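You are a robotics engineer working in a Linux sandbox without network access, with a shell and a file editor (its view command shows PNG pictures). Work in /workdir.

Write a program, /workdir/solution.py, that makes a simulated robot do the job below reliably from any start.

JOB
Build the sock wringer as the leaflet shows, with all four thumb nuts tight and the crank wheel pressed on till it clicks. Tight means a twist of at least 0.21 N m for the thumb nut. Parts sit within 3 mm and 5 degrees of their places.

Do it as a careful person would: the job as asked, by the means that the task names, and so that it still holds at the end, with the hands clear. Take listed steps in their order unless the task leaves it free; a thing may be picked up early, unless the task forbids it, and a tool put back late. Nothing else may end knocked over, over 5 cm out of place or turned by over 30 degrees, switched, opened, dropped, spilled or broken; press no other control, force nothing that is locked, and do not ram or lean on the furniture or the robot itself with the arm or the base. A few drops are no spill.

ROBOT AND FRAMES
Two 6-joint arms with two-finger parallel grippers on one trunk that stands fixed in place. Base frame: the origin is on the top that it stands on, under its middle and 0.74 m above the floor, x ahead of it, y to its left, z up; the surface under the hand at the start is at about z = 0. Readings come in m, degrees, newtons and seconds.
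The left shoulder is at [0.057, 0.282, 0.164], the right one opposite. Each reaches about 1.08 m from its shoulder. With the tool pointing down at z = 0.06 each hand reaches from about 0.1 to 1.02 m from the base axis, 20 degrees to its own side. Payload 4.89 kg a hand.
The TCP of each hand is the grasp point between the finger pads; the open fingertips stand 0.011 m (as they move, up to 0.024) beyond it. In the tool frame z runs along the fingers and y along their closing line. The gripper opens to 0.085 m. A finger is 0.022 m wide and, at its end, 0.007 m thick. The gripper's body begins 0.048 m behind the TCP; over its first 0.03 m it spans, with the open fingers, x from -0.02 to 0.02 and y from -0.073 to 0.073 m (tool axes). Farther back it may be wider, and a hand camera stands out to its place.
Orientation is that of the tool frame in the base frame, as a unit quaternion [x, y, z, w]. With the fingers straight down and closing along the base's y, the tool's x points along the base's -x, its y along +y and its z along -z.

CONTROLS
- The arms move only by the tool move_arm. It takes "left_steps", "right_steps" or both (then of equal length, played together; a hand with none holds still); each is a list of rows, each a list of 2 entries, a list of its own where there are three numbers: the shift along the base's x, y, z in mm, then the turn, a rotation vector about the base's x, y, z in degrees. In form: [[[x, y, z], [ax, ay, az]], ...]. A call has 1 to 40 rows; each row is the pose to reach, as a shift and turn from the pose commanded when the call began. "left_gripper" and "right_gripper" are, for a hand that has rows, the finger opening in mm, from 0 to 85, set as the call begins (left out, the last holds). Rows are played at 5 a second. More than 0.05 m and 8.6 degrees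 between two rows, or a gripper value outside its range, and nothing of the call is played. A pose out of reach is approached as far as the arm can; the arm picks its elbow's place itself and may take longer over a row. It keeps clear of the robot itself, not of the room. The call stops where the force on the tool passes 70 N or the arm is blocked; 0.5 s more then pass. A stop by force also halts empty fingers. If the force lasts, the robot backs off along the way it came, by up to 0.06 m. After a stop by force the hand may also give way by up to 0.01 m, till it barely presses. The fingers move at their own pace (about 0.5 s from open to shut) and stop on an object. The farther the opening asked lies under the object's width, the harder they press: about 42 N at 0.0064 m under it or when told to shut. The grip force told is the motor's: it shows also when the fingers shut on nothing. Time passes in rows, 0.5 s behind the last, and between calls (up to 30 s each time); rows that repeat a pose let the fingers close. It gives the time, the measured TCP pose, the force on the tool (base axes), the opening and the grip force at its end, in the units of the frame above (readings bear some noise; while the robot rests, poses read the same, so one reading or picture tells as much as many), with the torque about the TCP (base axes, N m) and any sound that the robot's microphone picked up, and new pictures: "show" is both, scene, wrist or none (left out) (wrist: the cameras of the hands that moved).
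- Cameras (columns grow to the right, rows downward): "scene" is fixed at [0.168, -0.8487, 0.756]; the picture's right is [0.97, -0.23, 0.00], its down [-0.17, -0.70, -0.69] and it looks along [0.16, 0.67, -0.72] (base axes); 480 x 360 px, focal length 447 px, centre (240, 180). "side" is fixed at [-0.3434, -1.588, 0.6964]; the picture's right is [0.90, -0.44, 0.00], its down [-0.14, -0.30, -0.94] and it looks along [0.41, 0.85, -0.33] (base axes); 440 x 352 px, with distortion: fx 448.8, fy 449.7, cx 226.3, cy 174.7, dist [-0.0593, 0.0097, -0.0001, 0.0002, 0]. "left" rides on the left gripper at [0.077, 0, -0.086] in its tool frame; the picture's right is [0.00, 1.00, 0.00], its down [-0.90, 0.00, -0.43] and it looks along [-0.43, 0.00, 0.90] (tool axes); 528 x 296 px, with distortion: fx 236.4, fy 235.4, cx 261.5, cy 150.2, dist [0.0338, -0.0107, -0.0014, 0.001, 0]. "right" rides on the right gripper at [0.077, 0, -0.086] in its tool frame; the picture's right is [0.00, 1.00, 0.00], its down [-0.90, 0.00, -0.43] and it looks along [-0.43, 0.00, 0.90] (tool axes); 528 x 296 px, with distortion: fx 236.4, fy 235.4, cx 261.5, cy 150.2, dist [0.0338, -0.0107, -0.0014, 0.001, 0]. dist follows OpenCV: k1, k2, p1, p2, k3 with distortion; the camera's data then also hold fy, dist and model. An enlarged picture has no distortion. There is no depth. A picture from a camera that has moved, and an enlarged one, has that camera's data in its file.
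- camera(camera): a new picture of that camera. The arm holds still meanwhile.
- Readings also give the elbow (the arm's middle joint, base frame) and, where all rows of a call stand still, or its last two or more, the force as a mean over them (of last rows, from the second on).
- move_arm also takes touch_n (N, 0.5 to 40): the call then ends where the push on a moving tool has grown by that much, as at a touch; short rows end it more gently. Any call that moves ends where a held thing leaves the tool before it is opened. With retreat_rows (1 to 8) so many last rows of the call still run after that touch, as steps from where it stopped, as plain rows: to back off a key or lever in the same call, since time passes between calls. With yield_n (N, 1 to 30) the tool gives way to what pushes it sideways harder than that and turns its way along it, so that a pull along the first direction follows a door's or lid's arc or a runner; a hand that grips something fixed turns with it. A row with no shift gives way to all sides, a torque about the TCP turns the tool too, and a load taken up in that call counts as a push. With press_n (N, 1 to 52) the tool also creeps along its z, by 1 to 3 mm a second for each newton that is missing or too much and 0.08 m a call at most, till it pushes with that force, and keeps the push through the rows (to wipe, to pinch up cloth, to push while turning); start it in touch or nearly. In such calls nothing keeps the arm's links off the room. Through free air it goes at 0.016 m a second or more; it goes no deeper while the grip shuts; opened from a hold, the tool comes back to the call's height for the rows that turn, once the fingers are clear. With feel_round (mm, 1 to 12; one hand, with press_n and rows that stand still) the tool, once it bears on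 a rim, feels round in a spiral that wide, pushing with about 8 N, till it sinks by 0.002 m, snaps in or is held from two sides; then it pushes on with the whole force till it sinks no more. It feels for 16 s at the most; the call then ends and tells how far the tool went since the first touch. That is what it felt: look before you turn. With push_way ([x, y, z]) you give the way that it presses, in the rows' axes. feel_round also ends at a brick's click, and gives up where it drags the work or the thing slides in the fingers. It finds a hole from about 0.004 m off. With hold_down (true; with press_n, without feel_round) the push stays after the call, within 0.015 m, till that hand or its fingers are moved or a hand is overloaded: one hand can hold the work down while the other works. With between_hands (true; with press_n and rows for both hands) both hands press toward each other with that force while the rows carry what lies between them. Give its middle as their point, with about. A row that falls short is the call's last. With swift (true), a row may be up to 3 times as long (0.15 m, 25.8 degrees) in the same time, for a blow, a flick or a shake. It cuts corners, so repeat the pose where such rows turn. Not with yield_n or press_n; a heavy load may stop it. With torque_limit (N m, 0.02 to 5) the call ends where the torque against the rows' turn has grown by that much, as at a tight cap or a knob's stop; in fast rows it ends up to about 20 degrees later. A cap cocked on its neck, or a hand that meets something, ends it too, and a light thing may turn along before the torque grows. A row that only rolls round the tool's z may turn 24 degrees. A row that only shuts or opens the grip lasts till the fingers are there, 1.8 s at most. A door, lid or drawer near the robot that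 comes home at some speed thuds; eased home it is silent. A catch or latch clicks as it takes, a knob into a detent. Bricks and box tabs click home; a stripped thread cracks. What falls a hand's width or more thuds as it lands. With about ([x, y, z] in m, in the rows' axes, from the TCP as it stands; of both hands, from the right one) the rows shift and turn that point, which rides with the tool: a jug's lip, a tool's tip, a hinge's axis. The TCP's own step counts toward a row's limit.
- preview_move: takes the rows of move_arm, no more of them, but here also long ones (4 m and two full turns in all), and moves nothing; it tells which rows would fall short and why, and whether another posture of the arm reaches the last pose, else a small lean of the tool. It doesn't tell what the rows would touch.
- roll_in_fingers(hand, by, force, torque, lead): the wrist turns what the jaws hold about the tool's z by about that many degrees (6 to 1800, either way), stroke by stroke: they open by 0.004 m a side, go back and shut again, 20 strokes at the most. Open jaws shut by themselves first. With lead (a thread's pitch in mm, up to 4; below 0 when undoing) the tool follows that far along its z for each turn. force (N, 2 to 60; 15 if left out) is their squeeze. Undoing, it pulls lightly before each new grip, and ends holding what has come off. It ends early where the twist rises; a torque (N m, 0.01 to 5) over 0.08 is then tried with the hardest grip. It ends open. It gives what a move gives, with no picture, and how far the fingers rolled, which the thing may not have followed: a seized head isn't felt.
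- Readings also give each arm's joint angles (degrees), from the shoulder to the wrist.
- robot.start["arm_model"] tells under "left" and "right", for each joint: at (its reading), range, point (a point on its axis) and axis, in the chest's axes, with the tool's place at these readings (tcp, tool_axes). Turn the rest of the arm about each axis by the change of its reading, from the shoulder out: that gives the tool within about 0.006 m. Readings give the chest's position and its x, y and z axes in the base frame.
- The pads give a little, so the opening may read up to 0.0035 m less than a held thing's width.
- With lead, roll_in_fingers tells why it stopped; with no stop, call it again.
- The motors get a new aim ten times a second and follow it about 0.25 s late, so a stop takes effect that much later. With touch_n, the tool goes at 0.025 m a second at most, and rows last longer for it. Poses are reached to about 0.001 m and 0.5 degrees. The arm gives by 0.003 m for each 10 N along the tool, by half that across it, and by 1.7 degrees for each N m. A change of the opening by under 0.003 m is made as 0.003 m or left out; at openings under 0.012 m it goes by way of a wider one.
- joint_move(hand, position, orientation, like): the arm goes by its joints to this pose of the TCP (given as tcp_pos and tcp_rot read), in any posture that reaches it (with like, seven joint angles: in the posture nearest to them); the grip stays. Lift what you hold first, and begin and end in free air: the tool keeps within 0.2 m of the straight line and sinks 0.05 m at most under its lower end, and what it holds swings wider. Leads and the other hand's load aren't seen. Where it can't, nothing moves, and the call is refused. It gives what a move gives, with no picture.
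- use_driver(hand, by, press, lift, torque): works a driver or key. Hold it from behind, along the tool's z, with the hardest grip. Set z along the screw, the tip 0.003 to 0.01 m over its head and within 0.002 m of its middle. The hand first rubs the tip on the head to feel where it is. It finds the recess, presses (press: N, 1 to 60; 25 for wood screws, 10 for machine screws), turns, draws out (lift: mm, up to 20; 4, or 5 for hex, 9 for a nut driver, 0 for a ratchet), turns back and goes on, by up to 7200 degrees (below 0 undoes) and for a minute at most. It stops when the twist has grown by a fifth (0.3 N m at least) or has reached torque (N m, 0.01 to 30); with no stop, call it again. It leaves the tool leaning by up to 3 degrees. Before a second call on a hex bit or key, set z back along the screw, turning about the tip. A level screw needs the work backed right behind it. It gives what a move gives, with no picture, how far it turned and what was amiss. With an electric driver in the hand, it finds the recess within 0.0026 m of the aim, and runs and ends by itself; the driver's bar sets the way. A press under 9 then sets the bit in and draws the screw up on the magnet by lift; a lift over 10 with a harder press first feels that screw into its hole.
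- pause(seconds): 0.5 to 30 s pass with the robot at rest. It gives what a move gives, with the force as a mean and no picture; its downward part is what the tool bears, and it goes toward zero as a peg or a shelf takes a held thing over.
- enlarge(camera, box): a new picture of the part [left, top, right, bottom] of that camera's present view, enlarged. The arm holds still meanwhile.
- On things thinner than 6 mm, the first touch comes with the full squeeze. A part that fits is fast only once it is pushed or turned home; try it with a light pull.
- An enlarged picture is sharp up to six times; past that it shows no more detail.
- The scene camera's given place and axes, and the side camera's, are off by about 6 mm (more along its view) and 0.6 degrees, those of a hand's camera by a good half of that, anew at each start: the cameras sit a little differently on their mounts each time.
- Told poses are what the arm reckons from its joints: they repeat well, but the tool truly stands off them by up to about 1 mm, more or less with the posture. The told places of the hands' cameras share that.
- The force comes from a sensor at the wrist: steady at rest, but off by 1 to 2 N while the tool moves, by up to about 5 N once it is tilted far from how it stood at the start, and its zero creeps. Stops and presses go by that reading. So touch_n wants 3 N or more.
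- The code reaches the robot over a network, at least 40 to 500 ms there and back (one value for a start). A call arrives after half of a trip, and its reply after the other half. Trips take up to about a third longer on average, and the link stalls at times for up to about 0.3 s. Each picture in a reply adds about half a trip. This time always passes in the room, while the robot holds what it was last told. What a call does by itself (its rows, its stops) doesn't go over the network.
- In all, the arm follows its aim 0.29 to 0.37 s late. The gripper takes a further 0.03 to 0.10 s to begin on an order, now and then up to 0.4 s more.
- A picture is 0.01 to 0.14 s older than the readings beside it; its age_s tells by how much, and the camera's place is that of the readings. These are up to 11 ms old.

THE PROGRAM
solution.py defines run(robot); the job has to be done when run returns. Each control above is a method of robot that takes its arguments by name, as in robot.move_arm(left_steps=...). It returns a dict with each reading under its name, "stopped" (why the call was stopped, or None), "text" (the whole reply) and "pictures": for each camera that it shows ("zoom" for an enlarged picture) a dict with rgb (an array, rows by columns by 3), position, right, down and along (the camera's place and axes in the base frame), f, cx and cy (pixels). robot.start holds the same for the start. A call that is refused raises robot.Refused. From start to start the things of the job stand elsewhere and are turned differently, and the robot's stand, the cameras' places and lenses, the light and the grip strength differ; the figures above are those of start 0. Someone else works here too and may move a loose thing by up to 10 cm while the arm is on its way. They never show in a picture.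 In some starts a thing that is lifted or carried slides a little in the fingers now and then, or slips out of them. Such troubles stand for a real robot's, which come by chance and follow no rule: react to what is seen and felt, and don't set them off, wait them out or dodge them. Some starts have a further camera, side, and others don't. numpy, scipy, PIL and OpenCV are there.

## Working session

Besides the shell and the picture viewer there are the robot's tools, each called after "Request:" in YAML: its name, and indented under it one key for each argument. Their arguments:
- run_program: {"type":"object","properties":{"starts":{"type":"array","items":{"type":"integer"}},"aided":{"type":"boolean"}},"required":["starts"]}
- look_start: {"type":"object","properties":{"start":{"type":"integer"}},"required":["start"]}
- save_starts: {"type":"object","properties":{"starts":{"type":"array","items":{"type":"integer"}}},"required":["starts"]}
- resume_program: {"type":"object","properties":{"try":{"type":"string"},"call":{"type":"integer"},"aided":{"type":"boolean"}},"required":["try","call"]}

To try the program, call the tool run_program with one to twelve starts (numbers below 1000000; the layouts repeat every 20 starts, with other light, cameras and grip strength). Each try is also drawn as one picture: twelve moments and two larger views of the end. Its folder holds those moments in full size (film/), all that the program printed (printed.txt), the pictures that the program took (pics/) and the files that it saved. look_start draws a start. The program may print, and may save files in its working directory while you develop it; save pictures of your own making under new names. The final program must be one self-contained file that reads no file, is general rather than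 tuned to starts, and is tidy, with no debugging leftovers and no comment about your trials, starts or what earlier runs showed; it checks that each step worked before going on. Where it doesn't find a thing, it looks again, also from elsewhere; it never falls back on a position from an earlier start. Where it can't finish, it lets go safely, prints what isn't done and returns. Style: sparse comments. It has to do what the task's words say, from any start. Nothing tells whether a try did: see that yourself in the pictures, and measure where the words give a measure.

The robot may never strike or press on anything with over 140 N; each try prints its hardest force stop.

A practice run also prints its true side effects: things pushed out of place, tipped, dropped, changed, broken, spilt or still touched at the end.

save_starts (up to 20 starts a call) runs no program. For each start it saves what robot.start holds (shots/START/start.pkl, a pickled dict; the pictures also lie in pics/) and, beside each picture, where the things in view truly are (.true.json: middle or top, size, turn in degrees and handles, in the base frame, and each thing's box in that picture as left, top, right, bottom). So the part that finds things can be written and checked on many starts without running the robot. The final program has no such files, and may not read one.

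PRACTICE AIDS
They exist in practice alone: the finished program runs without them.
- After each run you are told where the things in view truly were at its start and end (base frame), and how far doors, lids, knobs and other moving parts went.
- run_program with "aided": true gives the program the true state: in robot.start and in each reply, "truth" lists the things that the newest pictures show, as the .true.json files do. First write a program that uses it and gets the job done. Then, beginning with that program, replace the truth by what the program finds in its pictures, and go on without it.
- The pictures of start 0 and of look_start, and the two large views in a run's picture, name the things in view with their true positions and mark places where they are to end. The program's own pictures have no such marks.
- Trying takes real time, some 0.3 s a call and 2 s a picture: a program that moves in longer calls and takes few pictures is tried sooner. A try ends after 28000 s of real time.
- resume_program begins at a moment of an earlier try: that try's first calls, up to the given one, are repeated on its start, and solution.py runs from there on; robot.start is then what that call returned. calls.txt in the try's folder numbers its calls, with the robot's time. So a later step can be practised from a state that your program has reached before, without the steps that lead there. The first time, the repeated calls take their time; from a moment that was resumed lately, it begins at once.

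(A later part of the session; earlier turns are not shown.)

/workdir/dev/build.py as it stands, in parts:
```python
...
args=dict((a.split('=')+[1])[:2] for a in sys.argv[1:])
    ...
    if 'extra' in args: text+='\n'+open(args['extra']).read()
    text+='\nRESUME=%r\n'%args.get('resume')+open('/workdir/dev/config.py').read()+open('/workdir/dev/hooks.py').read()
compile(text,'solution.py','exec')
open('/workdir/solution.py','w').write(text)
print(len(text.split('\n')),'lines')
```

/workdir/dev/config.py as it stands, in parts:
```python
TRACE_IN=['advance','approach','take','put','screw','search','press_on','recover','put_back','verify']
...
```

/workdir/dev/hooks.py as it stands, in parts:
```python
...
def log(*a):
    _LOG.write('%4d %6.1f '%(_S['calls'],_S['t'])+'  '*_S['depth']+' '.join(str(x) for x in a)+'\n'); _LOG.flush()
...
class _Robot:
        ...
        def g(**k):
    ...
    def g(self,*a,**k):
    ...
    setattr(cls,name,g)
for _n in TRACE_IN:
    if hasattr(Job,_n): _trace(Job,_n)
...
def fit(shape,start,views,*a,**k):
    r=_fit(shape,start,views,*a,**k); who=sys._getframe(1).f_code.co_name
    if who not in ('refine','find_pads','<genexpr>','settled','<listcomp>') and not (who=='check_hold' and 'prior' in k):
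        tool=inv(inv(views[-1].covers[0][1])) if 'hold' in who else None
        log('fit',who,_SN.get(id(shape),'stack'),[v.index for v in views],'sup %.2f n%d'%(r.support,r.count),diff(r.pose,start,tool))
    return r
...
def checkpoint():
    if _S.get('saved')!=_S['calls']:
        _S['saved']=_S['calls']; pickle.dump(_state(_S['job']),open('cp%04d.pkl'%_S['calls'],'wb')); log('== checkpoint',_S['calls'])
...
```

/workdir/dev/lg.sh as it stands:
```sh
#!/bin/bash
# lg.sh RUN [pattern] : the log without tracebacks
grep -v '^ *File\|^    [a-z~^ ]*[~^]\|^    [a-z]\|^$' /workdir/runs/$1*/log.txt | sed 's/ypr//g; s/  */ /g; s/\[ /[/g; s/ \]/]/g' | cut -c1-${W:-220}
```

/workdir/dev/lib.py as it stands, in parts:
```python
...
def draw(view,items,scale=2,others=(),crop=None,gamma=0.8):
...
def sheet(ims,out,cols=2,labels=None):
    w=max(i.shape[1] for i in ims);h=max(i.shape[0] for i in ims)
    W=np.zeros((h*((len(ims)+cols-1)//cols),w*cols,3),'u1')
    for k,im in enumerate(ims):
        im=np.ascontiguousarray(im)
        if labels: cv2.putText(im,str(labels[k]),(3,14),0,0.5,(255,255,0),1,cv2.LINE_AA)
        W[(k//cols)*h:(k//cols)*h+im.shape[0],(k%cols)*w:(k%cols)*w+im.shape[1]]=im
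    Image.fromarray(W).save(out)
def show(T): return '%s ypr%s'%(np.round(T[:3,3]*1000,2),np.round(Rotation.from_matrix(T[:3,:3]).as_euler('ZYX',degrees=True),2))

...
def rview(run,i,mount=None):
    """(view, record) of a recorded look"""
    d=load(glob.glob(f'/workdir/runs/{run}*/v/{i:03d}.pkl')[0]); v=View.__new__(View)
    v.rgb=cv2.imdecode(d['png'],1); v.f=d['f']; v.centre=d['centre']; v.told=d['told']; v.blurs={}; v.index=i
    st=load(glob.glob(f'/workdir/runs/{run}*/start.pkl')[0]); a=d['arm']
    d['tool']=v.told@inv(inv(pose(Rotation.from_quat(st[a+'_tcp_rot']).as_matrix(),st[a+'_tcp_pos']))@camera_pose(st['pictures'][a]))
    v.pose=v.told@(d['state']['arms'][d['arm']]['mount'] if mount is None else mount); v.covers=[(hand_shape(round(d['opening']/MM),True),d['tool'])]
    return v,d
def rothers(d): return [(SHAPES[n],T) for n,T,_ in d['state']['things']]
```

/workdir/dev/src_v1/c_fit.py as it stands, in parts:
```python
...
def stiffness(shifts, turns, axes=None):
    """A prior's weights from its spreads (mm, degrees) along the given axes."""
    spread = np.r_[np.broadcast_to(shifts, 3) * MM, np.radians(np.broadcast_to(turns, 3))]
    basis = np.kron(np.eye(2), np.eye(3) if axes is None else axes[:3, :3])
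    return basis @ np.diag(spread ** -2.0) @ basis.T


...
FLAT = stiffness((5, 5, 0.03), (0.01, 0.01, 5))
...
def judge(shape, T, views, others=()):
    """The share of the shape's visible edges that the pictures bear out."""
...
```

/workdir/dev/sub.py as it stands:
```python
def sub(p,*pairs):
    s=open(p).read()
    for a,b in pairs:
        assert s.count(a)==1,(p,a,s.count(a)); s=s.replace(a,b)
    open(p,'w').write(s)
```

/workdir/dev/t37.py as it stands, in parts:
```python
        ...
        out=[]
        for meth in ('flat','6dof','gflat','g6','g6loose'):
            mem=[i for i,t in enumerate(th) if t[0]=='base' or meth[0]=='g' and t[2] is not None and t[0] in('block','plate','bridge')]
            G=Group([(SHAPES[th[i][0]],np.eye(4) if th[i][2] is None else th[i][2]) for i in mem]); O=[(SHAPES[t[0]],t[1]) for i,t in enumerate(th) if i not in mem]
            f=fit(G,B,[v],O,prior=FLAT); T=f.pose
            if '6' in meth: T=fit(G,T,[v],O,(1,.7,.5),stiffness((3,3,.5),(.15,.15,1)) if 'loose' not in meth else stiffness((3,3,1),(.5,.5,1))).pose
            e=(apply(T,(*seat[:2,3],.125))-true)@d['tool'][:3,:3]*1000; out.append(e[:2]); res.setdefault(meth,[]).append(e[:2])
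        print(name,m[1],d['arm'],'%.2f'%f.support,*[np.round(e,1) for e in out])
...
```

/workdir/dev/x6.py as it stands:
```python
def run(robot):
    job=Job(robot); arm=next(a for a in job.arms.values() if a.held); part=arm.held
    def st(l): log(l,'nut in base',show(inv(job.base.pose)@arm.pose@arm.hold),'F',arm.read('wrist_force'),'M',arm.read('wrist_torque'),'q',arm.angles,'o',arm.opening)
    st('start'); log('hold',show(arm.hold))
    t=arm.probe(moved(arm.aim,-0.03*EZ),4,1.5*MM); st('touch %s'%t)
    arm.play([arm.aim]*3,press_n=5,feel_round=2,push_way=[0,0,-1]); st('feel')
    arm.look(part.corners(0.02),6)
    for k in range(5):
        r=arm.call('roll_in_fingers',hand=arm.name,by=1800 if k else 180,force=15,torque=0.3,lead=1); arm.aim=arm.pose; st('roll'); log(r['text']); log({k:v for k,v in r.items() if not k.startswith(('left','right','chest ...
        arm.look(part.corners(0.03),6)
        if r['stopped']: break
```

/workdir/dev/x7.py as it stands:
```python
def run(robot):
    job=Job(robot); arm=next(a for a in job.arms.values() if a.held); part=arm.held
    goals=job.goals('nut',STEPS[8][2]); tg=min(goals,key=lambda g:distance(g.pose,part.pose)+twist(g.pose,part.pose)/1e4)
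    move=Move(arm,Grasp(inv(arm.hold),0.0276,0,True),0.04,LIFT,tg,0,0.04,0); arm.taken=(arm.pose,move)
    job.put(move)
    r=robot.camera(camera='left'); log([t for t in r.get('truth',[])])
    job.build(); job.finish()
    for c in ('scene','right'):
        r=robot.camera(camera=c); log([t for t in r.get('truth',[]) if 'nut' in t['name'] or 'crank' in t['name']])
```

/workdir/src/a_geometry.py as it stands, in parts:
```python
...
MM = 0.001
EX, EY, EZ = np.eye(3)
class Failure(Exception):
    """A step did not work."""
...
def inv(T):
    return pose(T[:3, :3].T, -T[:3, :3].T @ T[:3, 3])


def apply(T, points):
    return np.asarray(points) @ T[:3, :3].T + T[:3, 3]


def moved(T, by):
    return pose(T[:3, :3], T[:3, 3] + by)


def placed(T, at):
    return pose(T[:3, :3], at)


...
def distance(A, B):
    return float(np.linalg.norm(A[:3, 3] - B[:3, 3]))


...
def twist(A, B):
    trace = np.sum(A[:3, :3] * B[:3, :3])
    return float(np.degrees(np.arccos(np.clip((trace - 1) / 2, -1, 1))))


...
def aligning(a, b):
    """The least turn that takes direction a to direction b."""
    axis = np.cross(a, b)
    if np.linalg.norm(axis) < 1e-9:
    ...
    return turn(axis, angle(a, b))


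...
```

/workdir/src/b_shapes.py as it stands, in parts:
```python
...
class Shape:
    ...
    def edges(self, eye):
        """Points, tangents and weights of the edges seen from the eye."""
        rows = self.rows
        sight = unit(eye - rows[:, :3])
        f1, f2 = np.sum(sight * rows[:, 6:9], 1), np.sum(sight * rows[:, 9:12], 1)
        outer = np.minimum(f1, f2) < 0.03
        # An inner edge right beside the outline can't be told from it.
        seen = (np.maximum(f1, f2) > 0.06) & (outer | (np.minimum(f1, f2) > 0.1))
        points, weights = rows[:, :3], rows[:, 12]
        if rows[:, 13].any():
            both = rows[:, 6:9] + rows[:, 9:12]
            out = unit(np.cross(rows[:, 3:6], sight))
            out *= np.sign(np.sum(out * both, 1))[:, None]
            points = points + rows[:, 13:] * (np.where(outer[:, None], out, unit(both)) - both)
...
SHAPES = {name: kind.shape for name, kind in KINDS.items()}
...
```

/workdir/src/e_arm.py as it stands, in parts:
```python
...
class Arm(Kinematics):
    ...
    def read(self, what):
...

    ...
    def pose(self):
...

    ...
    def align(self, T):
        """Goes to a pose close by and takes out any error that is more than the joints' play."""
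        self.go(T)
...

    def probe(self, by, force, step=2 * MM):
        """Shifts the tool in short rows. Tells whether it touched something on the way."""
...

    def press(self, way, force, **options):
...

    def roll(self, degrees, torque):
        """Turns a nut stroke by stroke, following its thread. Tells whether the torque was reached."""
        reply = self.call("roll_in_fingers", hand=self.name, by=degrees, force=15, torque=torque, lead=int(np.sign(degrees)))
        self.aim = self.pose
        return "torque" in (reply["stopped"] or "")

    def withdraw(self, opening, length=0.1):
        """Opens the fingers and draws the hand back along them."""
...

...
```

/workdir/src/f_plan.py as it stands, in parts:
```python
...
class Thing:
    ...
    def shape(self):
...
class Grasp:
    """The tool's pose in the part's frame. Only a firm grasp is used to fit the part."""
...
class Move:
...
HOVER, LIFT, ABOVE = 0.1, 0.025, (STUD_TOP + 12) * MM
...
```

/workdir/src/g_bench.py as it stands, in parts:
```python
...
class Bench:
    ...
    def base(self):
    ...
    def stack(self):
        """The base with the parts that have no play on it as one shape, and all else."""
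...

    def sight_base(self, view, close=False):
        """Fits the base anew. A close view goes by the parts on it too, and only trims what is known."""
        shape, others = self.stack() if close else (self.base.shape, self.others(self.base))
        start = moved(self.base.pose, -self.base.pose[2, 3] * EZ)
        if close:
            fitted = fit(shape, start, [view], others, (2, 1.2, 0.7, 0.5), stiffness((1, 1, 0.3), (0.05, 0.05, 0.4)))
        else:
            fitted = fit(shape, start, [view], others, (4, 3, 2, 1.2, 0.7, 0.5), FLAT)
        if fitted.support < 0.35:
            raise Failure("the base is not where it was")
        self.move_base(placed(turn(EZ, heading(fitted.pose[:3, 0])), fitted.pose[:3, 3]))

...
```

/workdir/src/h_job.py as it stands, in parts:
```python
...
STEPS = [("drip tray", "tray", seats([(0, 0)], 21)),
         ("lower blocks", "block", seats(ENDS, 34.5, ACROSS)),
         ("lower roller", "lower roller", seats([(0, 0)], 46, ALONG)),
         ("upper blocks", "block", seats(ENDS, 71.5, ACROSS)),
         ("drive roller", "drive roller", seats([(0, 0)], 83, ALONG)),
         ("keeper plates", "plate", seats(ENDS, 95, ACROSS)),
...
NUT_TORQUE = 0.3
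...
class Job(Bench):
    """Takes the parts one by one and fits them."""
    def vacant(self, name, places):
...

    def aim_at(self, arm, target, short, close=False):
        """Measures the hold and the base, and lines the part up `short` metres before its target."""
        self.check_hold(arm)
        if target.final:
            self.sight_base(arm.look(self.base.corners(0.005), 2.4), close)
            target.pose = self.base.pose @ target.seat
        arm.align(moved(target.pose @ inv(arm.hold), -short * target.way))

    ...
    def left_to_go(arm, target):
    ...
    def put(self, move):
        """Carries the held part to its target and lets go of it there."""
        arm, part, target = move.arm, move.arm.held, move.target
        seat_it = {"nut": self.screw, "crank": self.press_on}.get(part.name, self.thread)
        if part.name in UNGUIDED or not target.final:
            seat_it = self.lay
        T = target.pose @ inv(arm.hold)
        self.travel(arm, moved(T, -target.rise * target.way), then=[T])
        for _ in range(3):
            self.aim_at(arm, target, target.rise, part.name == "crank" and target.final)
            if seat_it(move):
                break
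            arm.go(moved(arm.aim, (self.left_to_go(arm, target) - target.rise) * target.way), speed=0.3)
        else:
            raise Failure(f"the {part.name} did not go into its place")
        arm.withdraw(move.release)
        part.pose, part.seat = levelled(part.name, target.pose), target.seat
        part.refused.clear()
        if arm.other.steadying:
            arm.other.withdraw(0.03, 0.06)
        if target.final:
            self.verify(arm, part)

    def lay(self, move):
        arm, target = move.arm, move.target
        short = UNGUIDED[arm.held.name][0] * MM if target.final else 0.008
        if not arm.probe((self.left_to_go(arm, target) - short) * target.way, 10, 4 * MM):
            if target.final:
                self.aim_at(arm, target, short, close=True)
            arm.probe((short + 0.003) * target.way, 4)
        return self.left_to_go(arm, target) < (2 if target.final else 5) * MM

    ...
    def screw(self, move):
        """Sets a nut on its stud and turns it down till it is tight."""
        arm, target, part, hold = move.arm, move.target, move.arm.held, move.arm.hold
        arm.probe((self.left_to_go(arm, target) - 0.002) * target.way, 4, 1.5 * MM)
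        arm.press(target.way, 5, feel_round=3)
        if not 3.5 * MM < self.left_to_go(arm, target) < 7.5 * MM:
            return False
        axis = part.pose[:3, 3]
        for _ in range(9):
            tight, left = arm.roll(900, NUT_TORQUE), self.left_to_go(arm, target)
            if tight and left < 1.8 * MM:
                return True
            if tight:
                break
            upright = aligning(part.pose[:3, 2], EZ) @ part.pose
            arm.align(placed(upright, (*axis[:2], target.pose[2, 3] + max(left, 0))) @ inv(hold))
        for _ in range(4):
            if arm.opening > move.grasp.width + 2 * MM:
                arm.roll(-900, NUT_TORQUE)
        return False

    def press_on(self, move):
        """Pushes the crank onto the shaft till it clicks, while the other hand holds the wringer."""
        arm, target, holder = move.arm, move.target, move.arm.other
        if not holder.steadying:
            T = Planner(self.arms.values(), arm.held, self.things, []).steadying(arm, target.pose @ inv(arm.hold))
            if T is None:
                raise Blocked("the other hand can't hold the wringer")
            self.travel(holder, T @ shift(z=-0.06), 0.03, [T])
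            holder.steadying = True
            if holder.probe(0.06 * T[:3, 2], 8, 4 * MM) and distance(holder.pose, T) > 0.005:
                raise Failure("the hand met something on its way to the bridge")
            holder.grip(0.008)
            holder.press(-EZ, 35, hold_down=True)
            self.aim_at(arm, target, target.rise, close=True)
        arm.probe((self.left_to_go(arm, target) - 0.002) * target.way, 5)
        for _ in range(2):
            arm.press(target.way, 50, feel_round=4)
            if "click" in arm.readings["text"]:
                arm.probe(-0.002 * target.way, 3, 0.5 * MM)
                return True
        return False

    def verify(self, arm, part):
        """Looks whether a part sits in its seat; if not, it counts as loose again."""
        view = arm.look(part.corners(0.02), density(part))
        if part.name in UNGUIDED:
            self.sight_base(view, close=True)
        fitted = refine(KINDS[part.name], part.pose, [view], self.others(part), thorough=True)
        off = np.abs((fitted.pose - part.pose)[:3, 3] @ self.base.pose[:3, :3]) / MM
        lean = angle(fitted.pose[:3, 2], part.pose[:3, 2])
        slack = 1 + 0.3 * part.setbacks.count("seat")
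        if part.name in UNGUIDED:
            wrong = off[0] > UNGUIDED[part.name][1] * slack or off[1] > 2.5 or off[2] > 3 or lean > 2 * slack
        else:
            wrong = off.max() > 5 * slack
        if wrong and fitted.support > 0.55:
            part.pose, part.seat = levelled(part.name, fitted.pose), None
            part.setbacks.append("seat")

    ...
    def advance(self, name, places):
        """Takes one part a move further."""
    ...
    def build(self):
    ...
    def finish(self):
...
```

```bash
cd /workdir; W=330 dev/lg.sh 024 | head -70
```

```text
 614 0.0 put Move(left w28 o40 rel40 drop0 cost0.00 final lean0 at [367.1 -182. 133.8] [-36.1 0. 0.])
 622 876.6 fit check_hold nut [1] sup 0.55 n66 d[0.15 -0.06 0.01] r[-0.01 -0.18 -0.]
 622 876.6 hold d[0.15 -0.06 -0.09] r[-0.01 -0.18 -0.]
 627 878.4 fit sight_base base [2] sup 0.76 n56 d[0.13 -0.05 0.] r[-0. -0. 0.05]
 628 880.2 screw Move(left w28 o40 rel40 drop0 cost0.00 final lean0 at [367.3 -182. 133.5] [-36.1 0. 0.])
 629 883.6 > move_arm left 16 {'touch_n': 4} p [367.3 -182. 163.1] F [-1.0, -0.3, 0.6] M [0.0, 0.02, 0.0] o 0.0272 32.3 | row 14 (left): TOUCH
 630 889.3 > move_arm left 3 {'press_n': 5, 'push_way': [-0.0, -0.0, -1.0], 'feel_round': 3} p [366.5 -182.3 159.6] F [-0.2, 0.9, 0.6] M [-0.15, 0.06, 0.01] o 0.0272 32.8 | row 3 (left): it sank and bears again, or is held from two sides (M)
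 630 889.3 text: the left tool went since the first touch: [-0.0005, -0.0003, -0.0033]
 631 949.4 > roll_in_fingers left 0 {'hand': 'left', 'by': 900, 'force': 15, 'torque': 0.3, 'lead': 1} p [366. -181.8 157.8] F [0.3, 0.3, 0.7] M [-0.03, 0.05, 0.0] o 0.0411 0.2 | 
 631 949.4 text: fingers rolled: 900.0 / strokes: 7
 633 1013.2 > roll_in_fingers left 0 {'hand': 'left', 'by': 900, 'force': 15, 'torque': 0.3, 'lead': 1} p [366.1 -181.7 156.5] F [0.4, 0.6, 0.3] M [-0.09, 0.06, 0.0] o 0.0411 0.1 | 
 633 1013.2 text: fingers rolled: 900.0 / strokes: 7
 635 1050.0 > roll_in_fingers left 0 {'hand': 'left', 'by': 900, 'force': 15, 'torque': 0.3, 'lead': 1} p [366.2 -182.4 157.2] F [0.4, 0.5, 0.1] M [-0.05, 0.06, 0.0] o 0.0411 0.1 | the twist at the wrist rose to the torque asked for
 635 1050.0 text: fingers rolled: 374.0 / strokes: 5
 636 1062.0 > roll_in_fingers left 0 {'hand': 'left', 'by': -900, 'force': 15, 'torque': 0.3, 'lead': -1} p [366.4 -182.4 157.4] F [0.3, 0.1, 0.0] M [-0.01, 0.04, 0.0] o 0.0411 0.1 | the twist at the wrist rose to the torque asked for
 636 1062.0 text: fingers rolled: 0.0 / strokes: 2
 637 1129.3 > roll_in_fingers left 0 {'hand': 'left', 'by': -900, 'force': 15, 'torque': 0.3, 'lead': -1} p [365.8 -181.4 161.] F [0.2, 0.1, -0.2] M [0.0, 0.03, 0.0] o 0.0411 0.1 | 
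 637 1129.3 text: fingers rolled: -860.0 / strokes: 6
 638 1204.8 > roll_in_fingers left 0 {'hand': 'left', 'by': -900, 'force': 15, 'torque': 0.3, 'lead': -1} p [365.8 -181.7 163.8] F [0.5, 0.1, 0.2] M [-0.01, 0.06, -0.01] o 0.0411 0.0 | 
 638 1204.8 text: fingers rolled: -900.0 / strokes: 6
 639 1278.7 > roll_in_fingers left 0 {'hand': 'left', 'by': -900, 'force': 15, 'torque': 0.3, 'lead': -1} p [365.7 -182.2 171.3] F [0.1, 0.4, -0.6] M [-0.06, 0.02, -0.02] o 0.0272 40.5 | it has come off its thread and is still held
 639 1278.7 text: fingers rolled: -900.0 / strokes: 6
 639 1278.7 screw -> False 1.0s
 647 1281.2 fit check_hold nut [3] sup 0.06 n68 d[-0.05 0.07 -0.01] r[0. 0.01 0.]
 647 1281.2 hold d[0.56 0.79 5.29] r[0.08 0.59 0.]
 652 1282.9 fit sight_base base [4] sup 0.64 n60 d[0.2 0.52 0.] r[0. 0. -1.25]
 653 1284.9 > move_arm left 20 {} p [366.7 -181. 180.2] F [0.5, 0.2, -0.6] M [-0.03, 0.08, -0.01] o 0.0272 40.7 | 
 653 1284.9 text: left hand out of reach, approached as far as the arm can: row 5 (row 5: joint 6 at its end (1 is at the shoulder); short by 0.001 m and 8.0 degrees)
 653 1284.9 !! put Blocked a pose was out of reach
 653 1284.9 Traceback (most recent call last):
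<run_path>.Blocked: a pose was out of reach
 653 1284.9 == checkpoint 653
```

```bash
cd /workdir; cat > dev/t39.py <<'E'
exec(open('/workdir/dev/lib.py').read())
ims=[]
for i in (2,4):
    v,d=rview('024',i); O=rothers(d); th=d['state']['things']; k=[j for j,t in enumerate(th) if t[0]=='base'][0]; B=th[k][1]; O2=O[:k]+O[k+1:]
    f=fit(SHAPES['base'],B,[v],O2,(4,3,2,1.2,.7,.5),FLAT); print(show(B),show(f.pose),f.support,f.count,judge(SHAPES['base'],B,[v],O2).support,v.rgb.shape)
    im=draw(v,[(SHAPES['base'],B,(255,255,0)),(SHAPES['base'],f.pose)],2,O2); ims.append(cv2.resize(im,None,fx=1400/im.shape[1],fy=1400/im.shape[1],interpolation=cv2.INTER_AREA)[:620])
sheet(ims,'pics/a.png',1)
E
python3 dev/t39.py
```

```text
[368.87 -96.89   0.27] ypr[68.88  0.    0.  ] [368.93 -96.91   0.27] ypr[68.91  0.   -0.  ] 0.7670206904117222 56 0.7728744085492203 (548, 992, 3)
[369.01 -96.94   0.  ] ypr[68.93  0.    0.  ] [369.2  -96.42   0.  ] ypr[67.68 -0.    0.  ] 0.6316330178176791 60 0.4241606211905279 (558, 991, 3)
```

View /workdir/pics/a.png

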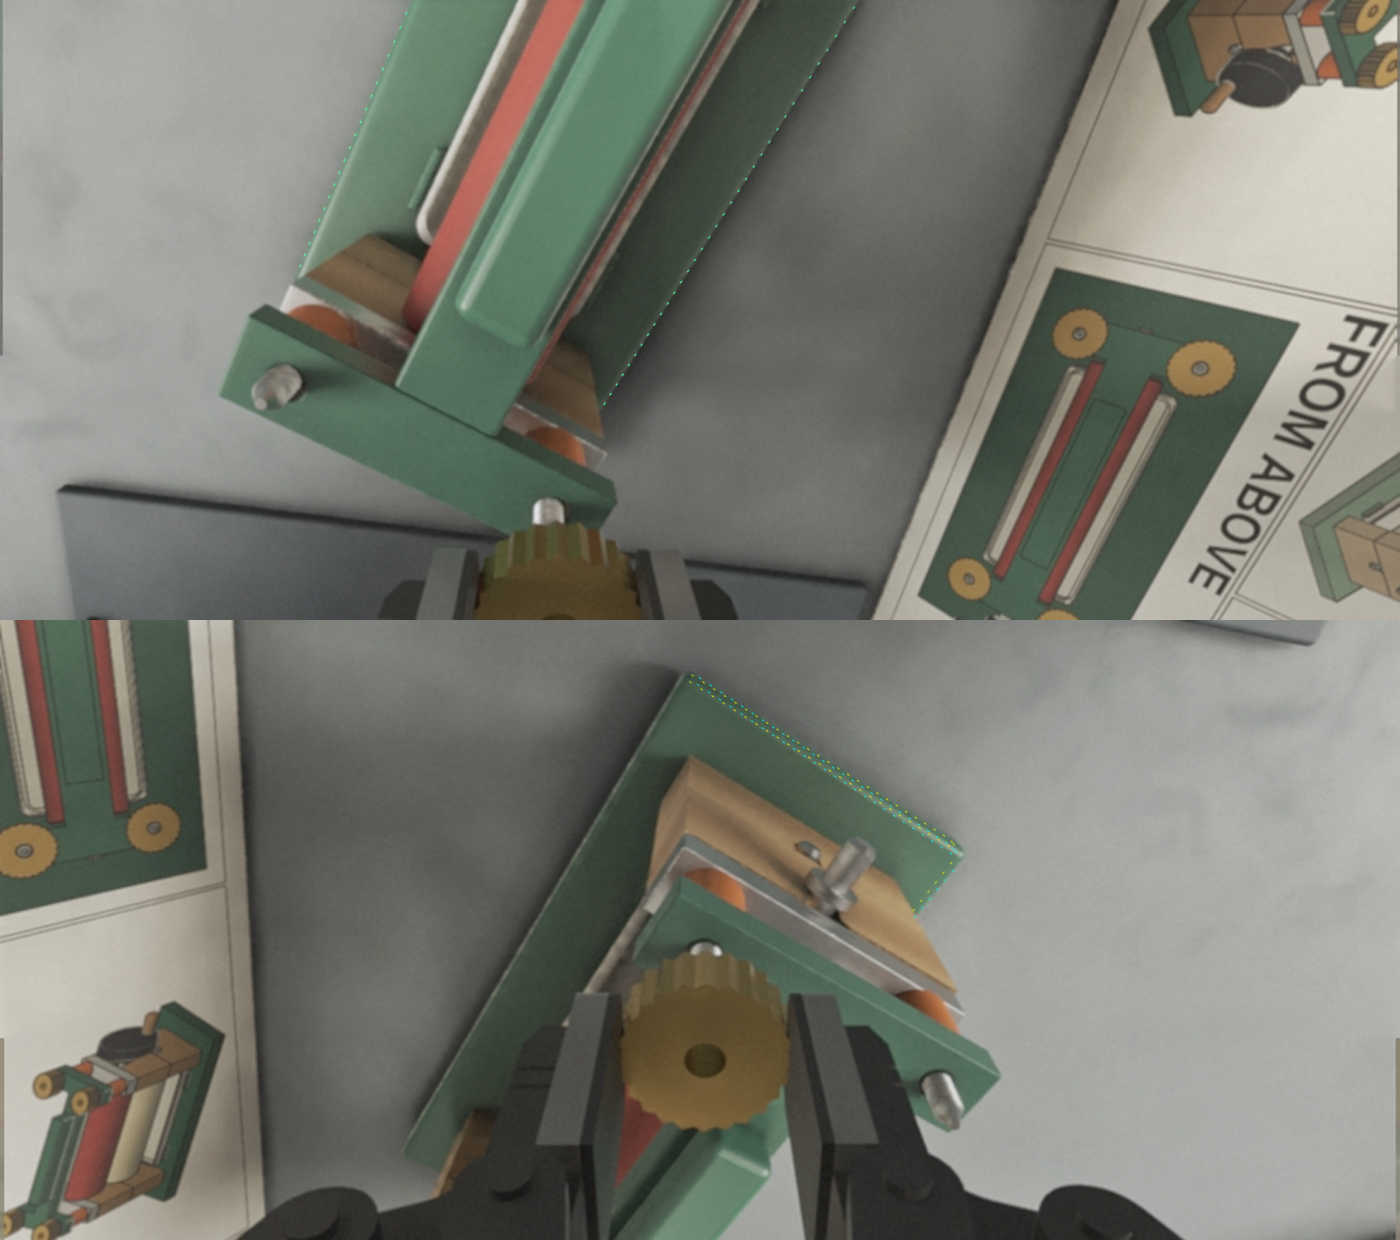

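```bash
cd /workdir; python3 - <<'E'
exec(open('dev/sub.py').read())
sub('src/b_shapes.py',('outer = np.minimum(f1, f2) < 0.03','outer = np.minimum(f1, f2) < 0.06'))
sub('dev/t37.py',
("for meth in ('flat','6dof','gflat','g6','g6loose'):","for meth in ('flat','tight','gflat','gtight','gtightz'):"),
("f=fit(G,B,[v],O,prior=FLAT); T=f.pose","f=fit(G,B,[v],O,(2.5,1.5,1,.7,.5) if 'tight' in meth else (3,2,1.2,.7,.5),prior=stiffness((.7,.7,.5 if 'z' in meth else .03),(.05,.05,.25)) if 'tight' in meth else FLAT); T=f.pose"),
("e=(apply(T,(*seat[:2,3],.125))-true)@d['tool'][:3,:3]*1000;","e=((apply(T,(*seat[:2,3],.125))-true)*(1,1,0))@d['tool'][:3,:3]*1000;"))
E
python3 dev/t37.py
```

```text
021_start1 block left 0.83 [0.3 0.5] [0.3 0.5] [0.3 0.5] [0.3 0.5] [0.3 0.5]
021_start1 block left 0.81 [-0.8  0.4] [-0.9  0.4] [-0.8  0.3] [-0.8  0.3] [-0.9  0.3]
021_start1 block left 0.65 [0.6 0.6] [0.6 0.6] [ 0.5 -0.2] [ 0.6 -0.2] [ 0.6 -0.2]
021_start1 block left 0.69 [0.3 0.8] [0.3 0.8] [0.6 0.5] [-0.2  0.6] [-0.6  0.8]
021_start13 block left 0.75 [0.1 0.4] [0.2 0.5] [0.1 0.4] [0.2 0.5] [0.2 0.6]
021_start13 block left 0.68 [-0.9  0.1] [-0.9  0.1] [-0.9  0. ] [-0.9  0. ] [-0.9  0. ]
021_start13 block left 0.69 [-1.3  0.8] [-1.3  0.8] [-1.3  0.4] [-1.2  0.5] [-1.2  0.5]
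021_start3 block left 0.69 [ 0.2 -0.2] [ 0.1 -0.2] [ 0.2 -0.2] [ 0.1 -0.2] [ 0.1 -0.2]
021_start3 block left 0.73 [0.9 0.1] [0.8 0.1] [0.8 0.1] [0.7 0.1] [0.7 0.1]
021_start3 block left 0.67 [ 0.8 -0.2] [ 0.7 -0.2] [ 0.9 -0.2] [ 0.8 -0.2] [ 0.7 -0.2]
021_start3 block left 0.69 [0.6 0.3] [0.6 0.3] [ 0.7 -0.3] [ 0.6 -0.2] [ 0.5 -0.2]
021_start8 block left 0.68 [-1.2  1.1] [-1.2  1.1] [-1.2  1.1] [-1.2  1.1] [-1.2  1.1]
021_start8 block left 0.76 [-1.2  0.1] [-1.1  0.2] [-1.2  0.2] [-1.   0.2] [-1.   0.2]
021_start8 block left 0.70 [-1.1  0.4] [-1.1  0.4] [-1.1  0.2] [-1.1  0.3] [-1.1  0.4]
021_start8 block left 0.78 [-2.2 -0.7] [-2.1 -0.7] [-2.1 -0.5] [-1.4 -0.4] [-1.4 -0.5]
021_start8 plate left 0.73 [-0.4  0.7] [0.9 0.8] [-1.   0.6] [-0.8  0.6] [-0.7  0.6]
021_start8 plate right 0.61 [-0.1 -0.4] [ 1.3 -0.7] [-0.7 -0.9] [ 1.2 -0.7] [ 0.2 -0.8]
021_start8 spring left 0.60 [-0.2  2.1] [-0.2  2.1] [-0.8  0.5] [-0.7  0.9] [-0.7  0.9]
021_start8 spring left 0.64 [-0.9 -0.4] [-0.7 -0.4] [-0.2 -0.7] [ 0.  -0.6] [-0.1 -0.6]
021_start8 spring left 0.51 [-0.8  0.9] [-0.8  0.9] [ 0.2 -0.7] [-0.6  0.7] [-0.6  0.7]
021_start8 spring left 0.68 [-0.3  0.7] [-0.4  0.7] [-1.1  0.6] [-0.7  0.5] [-0.7  0.5]
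021_start8 bridge right 0.82 [ 0.4 -0.7] [ 0.4 -0.7] [ 3.2 -0.7] [ 0.4 -0.7] [ 0.4 -0.7]
flat [-0.32  0.33] [0.86 0.71]
tight [-0.21  0.34] [0.87 0.74]
gflat [-0.22  0.05] [1.12 0.52]
gtight [-0.27  0.17] [0.81 0.54]
gtightz [-0.33  0.19] [0.76 0.56]
```

```bash
cd /workdir; for r in 021_start8 021_start13 021_start1; do echo $r; for f in runs/$r/cp*.pkl; do n=$(basename $f .pkl | sed 's/cp0*//'); echo -n "$(stat -c %Y $f | cut -c6-):$(grep "== checkpoint $n\$" runs/$r/log.txt | awk '{print $2}') "; done; echo; done; stat -c '%y %n' runs/022*/log.txt runs/023*/solution.py runs/023*/start.pkl runs/023*/log.txt runs/024*/solution.py runs/024*/start.pkl runs/024*/log.txt dev/x6.py dev/x7.py; nproc; uptime
```

```text
021_start8
81204:35.8 81292:136.5 81359:195.8 81413:244.5 81463:298.4 81527:353.4 81606:409.7 81658:460.3 81740:515.8 81814:573.2 81901:634.4 81965:683.2 82075:735.3 82151:781.4 82226:833.9 82269:874.1 
021_start13
81210:38.3 81277:121.8 81338:177.9 81395:229.1 81458:291.7 81529:352.6 81688:465.3 
021_start1
81209:38.1 81279:121.3 81336:175.8 81394:226.4 81452:282.8 81507:334.3 81565:382.9 
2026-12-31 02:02:06.780905491 +0000 runs/022_start0/log.txt
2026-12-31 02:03:54.827435471 +0000 runs/023_start8/solution.py
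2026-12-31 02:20:16.747382254 +0000 runs/023_start8/start.pkl
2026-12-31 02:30:27.051081434 +0000 runs/023_start8/log.txt
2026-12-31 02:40:33.237726575 +0000 runs/024_start8/solution.py
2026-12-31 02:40:35.398041507 +0000 runs/024_start8/start.pkl
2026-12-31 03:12:09.416885214 +0000 runs/024_start8/log.txt
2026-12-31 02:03:30.523022351 +0000 dev/x6.py
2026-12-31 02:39:57.642136837 +0000 dev/x7.py
2
 03:45:42 up  4:47,  0 users,  load average: 0.08, 0.03, 0.01
```

```bash
cd /workdir; python3 - <<'E'
exec(open('dev/sub.py').read())
sub('src/e_arm.py',
('''Tells whether the torque was reached."""''','''Gives how far, and whether the torque was reached."""'''),
('''        return "torque" in (reply["stopped"] or "")''','''        return reply["fingers rolled"], "torque" in (reply["stopped"] or "")'''))
sub('src/g_bench.py',
('''    def sight_base(self, view, close=False):
        """Fits the base anew. A close view goes by the parts on it too, and only trims what is known."""
        shape, others = self.stack() if close else (self.base.shape, self.others(self.base))
        start = moved(self.base.pose, -self.base.pose[2, 3] * EZ)
        if close:
            fitted = fit(shape, start, [view], others, (2, 1.2, 0.7, 0.5), stiffness((1, 1, 0.3), (0.05, 0.05, 0.4)))
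        else:
            fitted = fit(shape, start, [view], others, (4, 3, 2, 1.2, 0.7, 0.5), FLAT)
        if fitted.support < 0.35:
''','''    def sight_base(self, view):
        """Trims the base's pose by a view, or finds that it has been pushed a little."""
        (shape, others), start = self.stack(), moved(self.base.pose, -self.base.pose[2, 3] * EZ)
        fitted = fit(shape, start, [view], others, (2.5, 1.5, 1, 0.7, 0.5), stiffness((0.9, 0.9, 0.3), (0.05, 0.05, 0.3)))
        if fitted.support < 0.6:
            pushed = fit(shape, start, [view], others, (7, 5, 3, 2, 1.2, 0.7, 0.5), FLAT)
            fitted = pushed if pushed.support > fitted.support + 0.12 else fitted
        if fitted.support < 0.33:
'''))
sub('src/h_job.py',
('def aim_at(self, arm, target, short, close=False):','def aim_at(self, arm, target, short):'),
('2.4), close)','2.4))'),
('target.rise, part.name == "crank" and target.final)','target.rise)'),
('target, short, close=True)','target, short)'),
('target.rise, close=True)','target.rise)'),
('self.sight_base(view, close=True)','self.sight_base(view)'),
('''        if not 3.5 * MM < self.left_to_go(arm, target) < 7.5 * MM:
            return False
        axis = part.pose[:3, 3]
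        for _ in range(9):
            tight, left = arm.roll(900, NUT_TORQUE), self.left_to_go(arm, target)
            if tight and left < 1.8 * MM:
                return True
            if tight:
                break
            upright = aligning(part.pose[:3, 2], EZ) @ part.pose
            arm.align(placed(upright, (*axis[:2], target.pose[2, 3] + max(left, 0))) @ inv(hold))
        for _ in range(4):
            if arm.opening > move.grasp.width + 2 * MM:
                arm.roll(-900, NUT_TORQUE)
        return False
''','''        left, axis = self.left_to_go(arm, target), part.pose[:3, 3]
        if not 3.5 * MM < left < 7.5 * MM:
            return False
        for _ in range(7):
            degrees, tight = arm.roll(1800, NUT_TORQUE)
            left -= degrees / 360 * MM
            if tight and left < 2 * MM:
                return True
            if tight:
                break
            upright = aligning(part.pose[:3, 2], EZ) @ part.pose
            arm.align(placed(upright, (*axis[:2], target.pose[2, 3] + max(left, 0))) @ inv(hold))
        for _ in range(5):
            if arm.opening > move.grasp.width + 2 * MM:
                arm.roll(-1800, 1.5 * NUT_TORQUE)
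        if arm.opening > move.grasp.width + 2 * MM:
            arm.withdraw(move.release)
        else:
            arm.probe(0.02 * EZ, 8)
        raise Failure("the nut did not run down its thread")
'''))
sub('dev/hooks.py',
("for _n in TRACE_IN:","""if QUICK:
    def _screw(self,move):
        arm,target=move.arm,move.target
        arm.probe((self.left_to_go(arm,target)-0.002)*target.way,4,1.5*MM); arm.press(target.way,5,feel_round=3)
        left=self.left_to_go(arm,target); log('nut left %.1f'%(left*1000))
        if not 3.5*MM<left<7.5*MM: return False
        target.seat=moved(target.seat,0.0045*EZ); target.pose=moved(target.pose,0.0045*EZ); return True
    Job.screw=_screw
for _n in TRACE_IN:"""))
sub('dev/build.py',("'\\nRESUME=%r\\n'%args.get('resume')","'\\nRESUME=%r\\nQUICK=%r\\n'%(args.get('resume'),'quick' in args)"))
E
cat > dev/x7.py <<'E'
def run(robot):
    job=Job(robot); arm=next(a for a in job.arms.values() if a.held); part=arm.held
    goals=job.goals('nut',STEPS[8][2]); tg=min(goals,key=lambda g:distance(g.pose,part.pose)+twist(g.pose,part.pose)/1e4)
    move=Move(arm,Grasp(inv(arm.hold),0.0276,0,True),0.04,LIFT,tg,0,0.04,0); arm.taken=(arm.pose,move)
    job.put(move); checkpoint()
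    for _ in range(3):
        if job.vacant(*STEPS[9][1:]): job.advance(*STEPS[9][1:])
    job.finish()
E
python3 dev/build.py quick resume=/workdir/runs/021_start8/cp0614.pkl extra=dev/x7.py
```

```text
2169 lines
```

Request:
resume_program:
  try: "021_start8"
  call: 614

```text
start 8: the program ran to its end; ended at 1102 s after 109 calls; force stops 1, the hardest at 249 N; side effects: wr wheel is still touched; wr bridge is still touched; picture: runs/025_start8/film.png
truly, at the start (base frame, m): wringer base middle [0.368, -0.097, 0.069], turned 69.0 degrees; bearing block middle [0.453, 0.321, 0.027], turned -97.0 degrees; rubber spring middle [0.301, 0.317, 0.016], turned 118.0 degrees; bearing block middle [0.417, 0.227, 0.027], turned 83.0 degrees; rubber spring middle [0.493, 0.254, 0.016], turned 164.0 degrees; bearing block middle [0.445, 0.178, 0.027], turned -90.0 degrees; rubber spring middle [0.483, 0.071, 0.008], turned 144.0 degrees; bearing block middle [0.422, 0.081, 0.027], turned 139.0 degrees; rubber spring middle [0.279, 0.118, 0.016], turned -90.0 degrees; keeper plate middle [0.322, 0.235, 0.013], turned -104.0 degrees; keeper plate middle [0.345, 0.145, 0.013], turned 0.0 degrees; lower roller middle [0.222, -0.375, 0.026], turned 180.0 degrees; drive roller middle [0.29, -0.383, 0.026], turned 180.0 degrees; top bridge middle [0.378, -0.375, 0.019], turned -90.0 degrees; drip tray middle [0.477, -0.335, 0.013], turned -90.0 degrees; thumb nut middle [0.241, 0.287, 0.016], turned 66.0 degrees
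truly, at the end (base frame, m): wringer base middle [0.367, -0.096, 0.069], turned 68.0 degrees; bearing block middle [0.398, -0.022, 0.034], turned -112.0 degrees; rubber spring middle [0.424, -0.033, 0.108], turned 74.0 degrees; bearing block middle [0.338, -0.17, 0.034], turned 68.0 degrees; rubber spring middle [0.37, -0.012, 0.108], turned 65.0 degrees; bearing block middle [0.337, -0.171, 0.071], turned -112.0 degrees; rubber spring middle [0.31, -0.16, 0.108], turned 180.0 degrees; bearing block middle [0.398, -0.022, 0.071], turned 68.0 degrees; rubber spring middle [0.364, -0.182, 0.108], turned -177.0 degrees; keeper plate middle [0.397, -0.022, 0.095], turned -112.0 degrees; keeper plate middle [0.337, -0.171, 0.095], turned -112.0 degrees; lower roller middle [0.369, -0.095, 0.046], turned -22.0 degrees; drive roller middle [0.364, -0.103, 0.083], turned 157.0 degrees; top bridge middle [0.368, -0.097, 0.127], turned -112.0 degrees; drip tray middle [0.368, -0.096, 0.021], turned -112.0 degrees; thumb nut middle [0.241, 0.287, 0.016], turned 66.0 degrees
CRASH Failure('the crank did not go into its place') File "solution.py", line 1844, in put
calls 723 sim 1102 real 1757 cpu 27
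```

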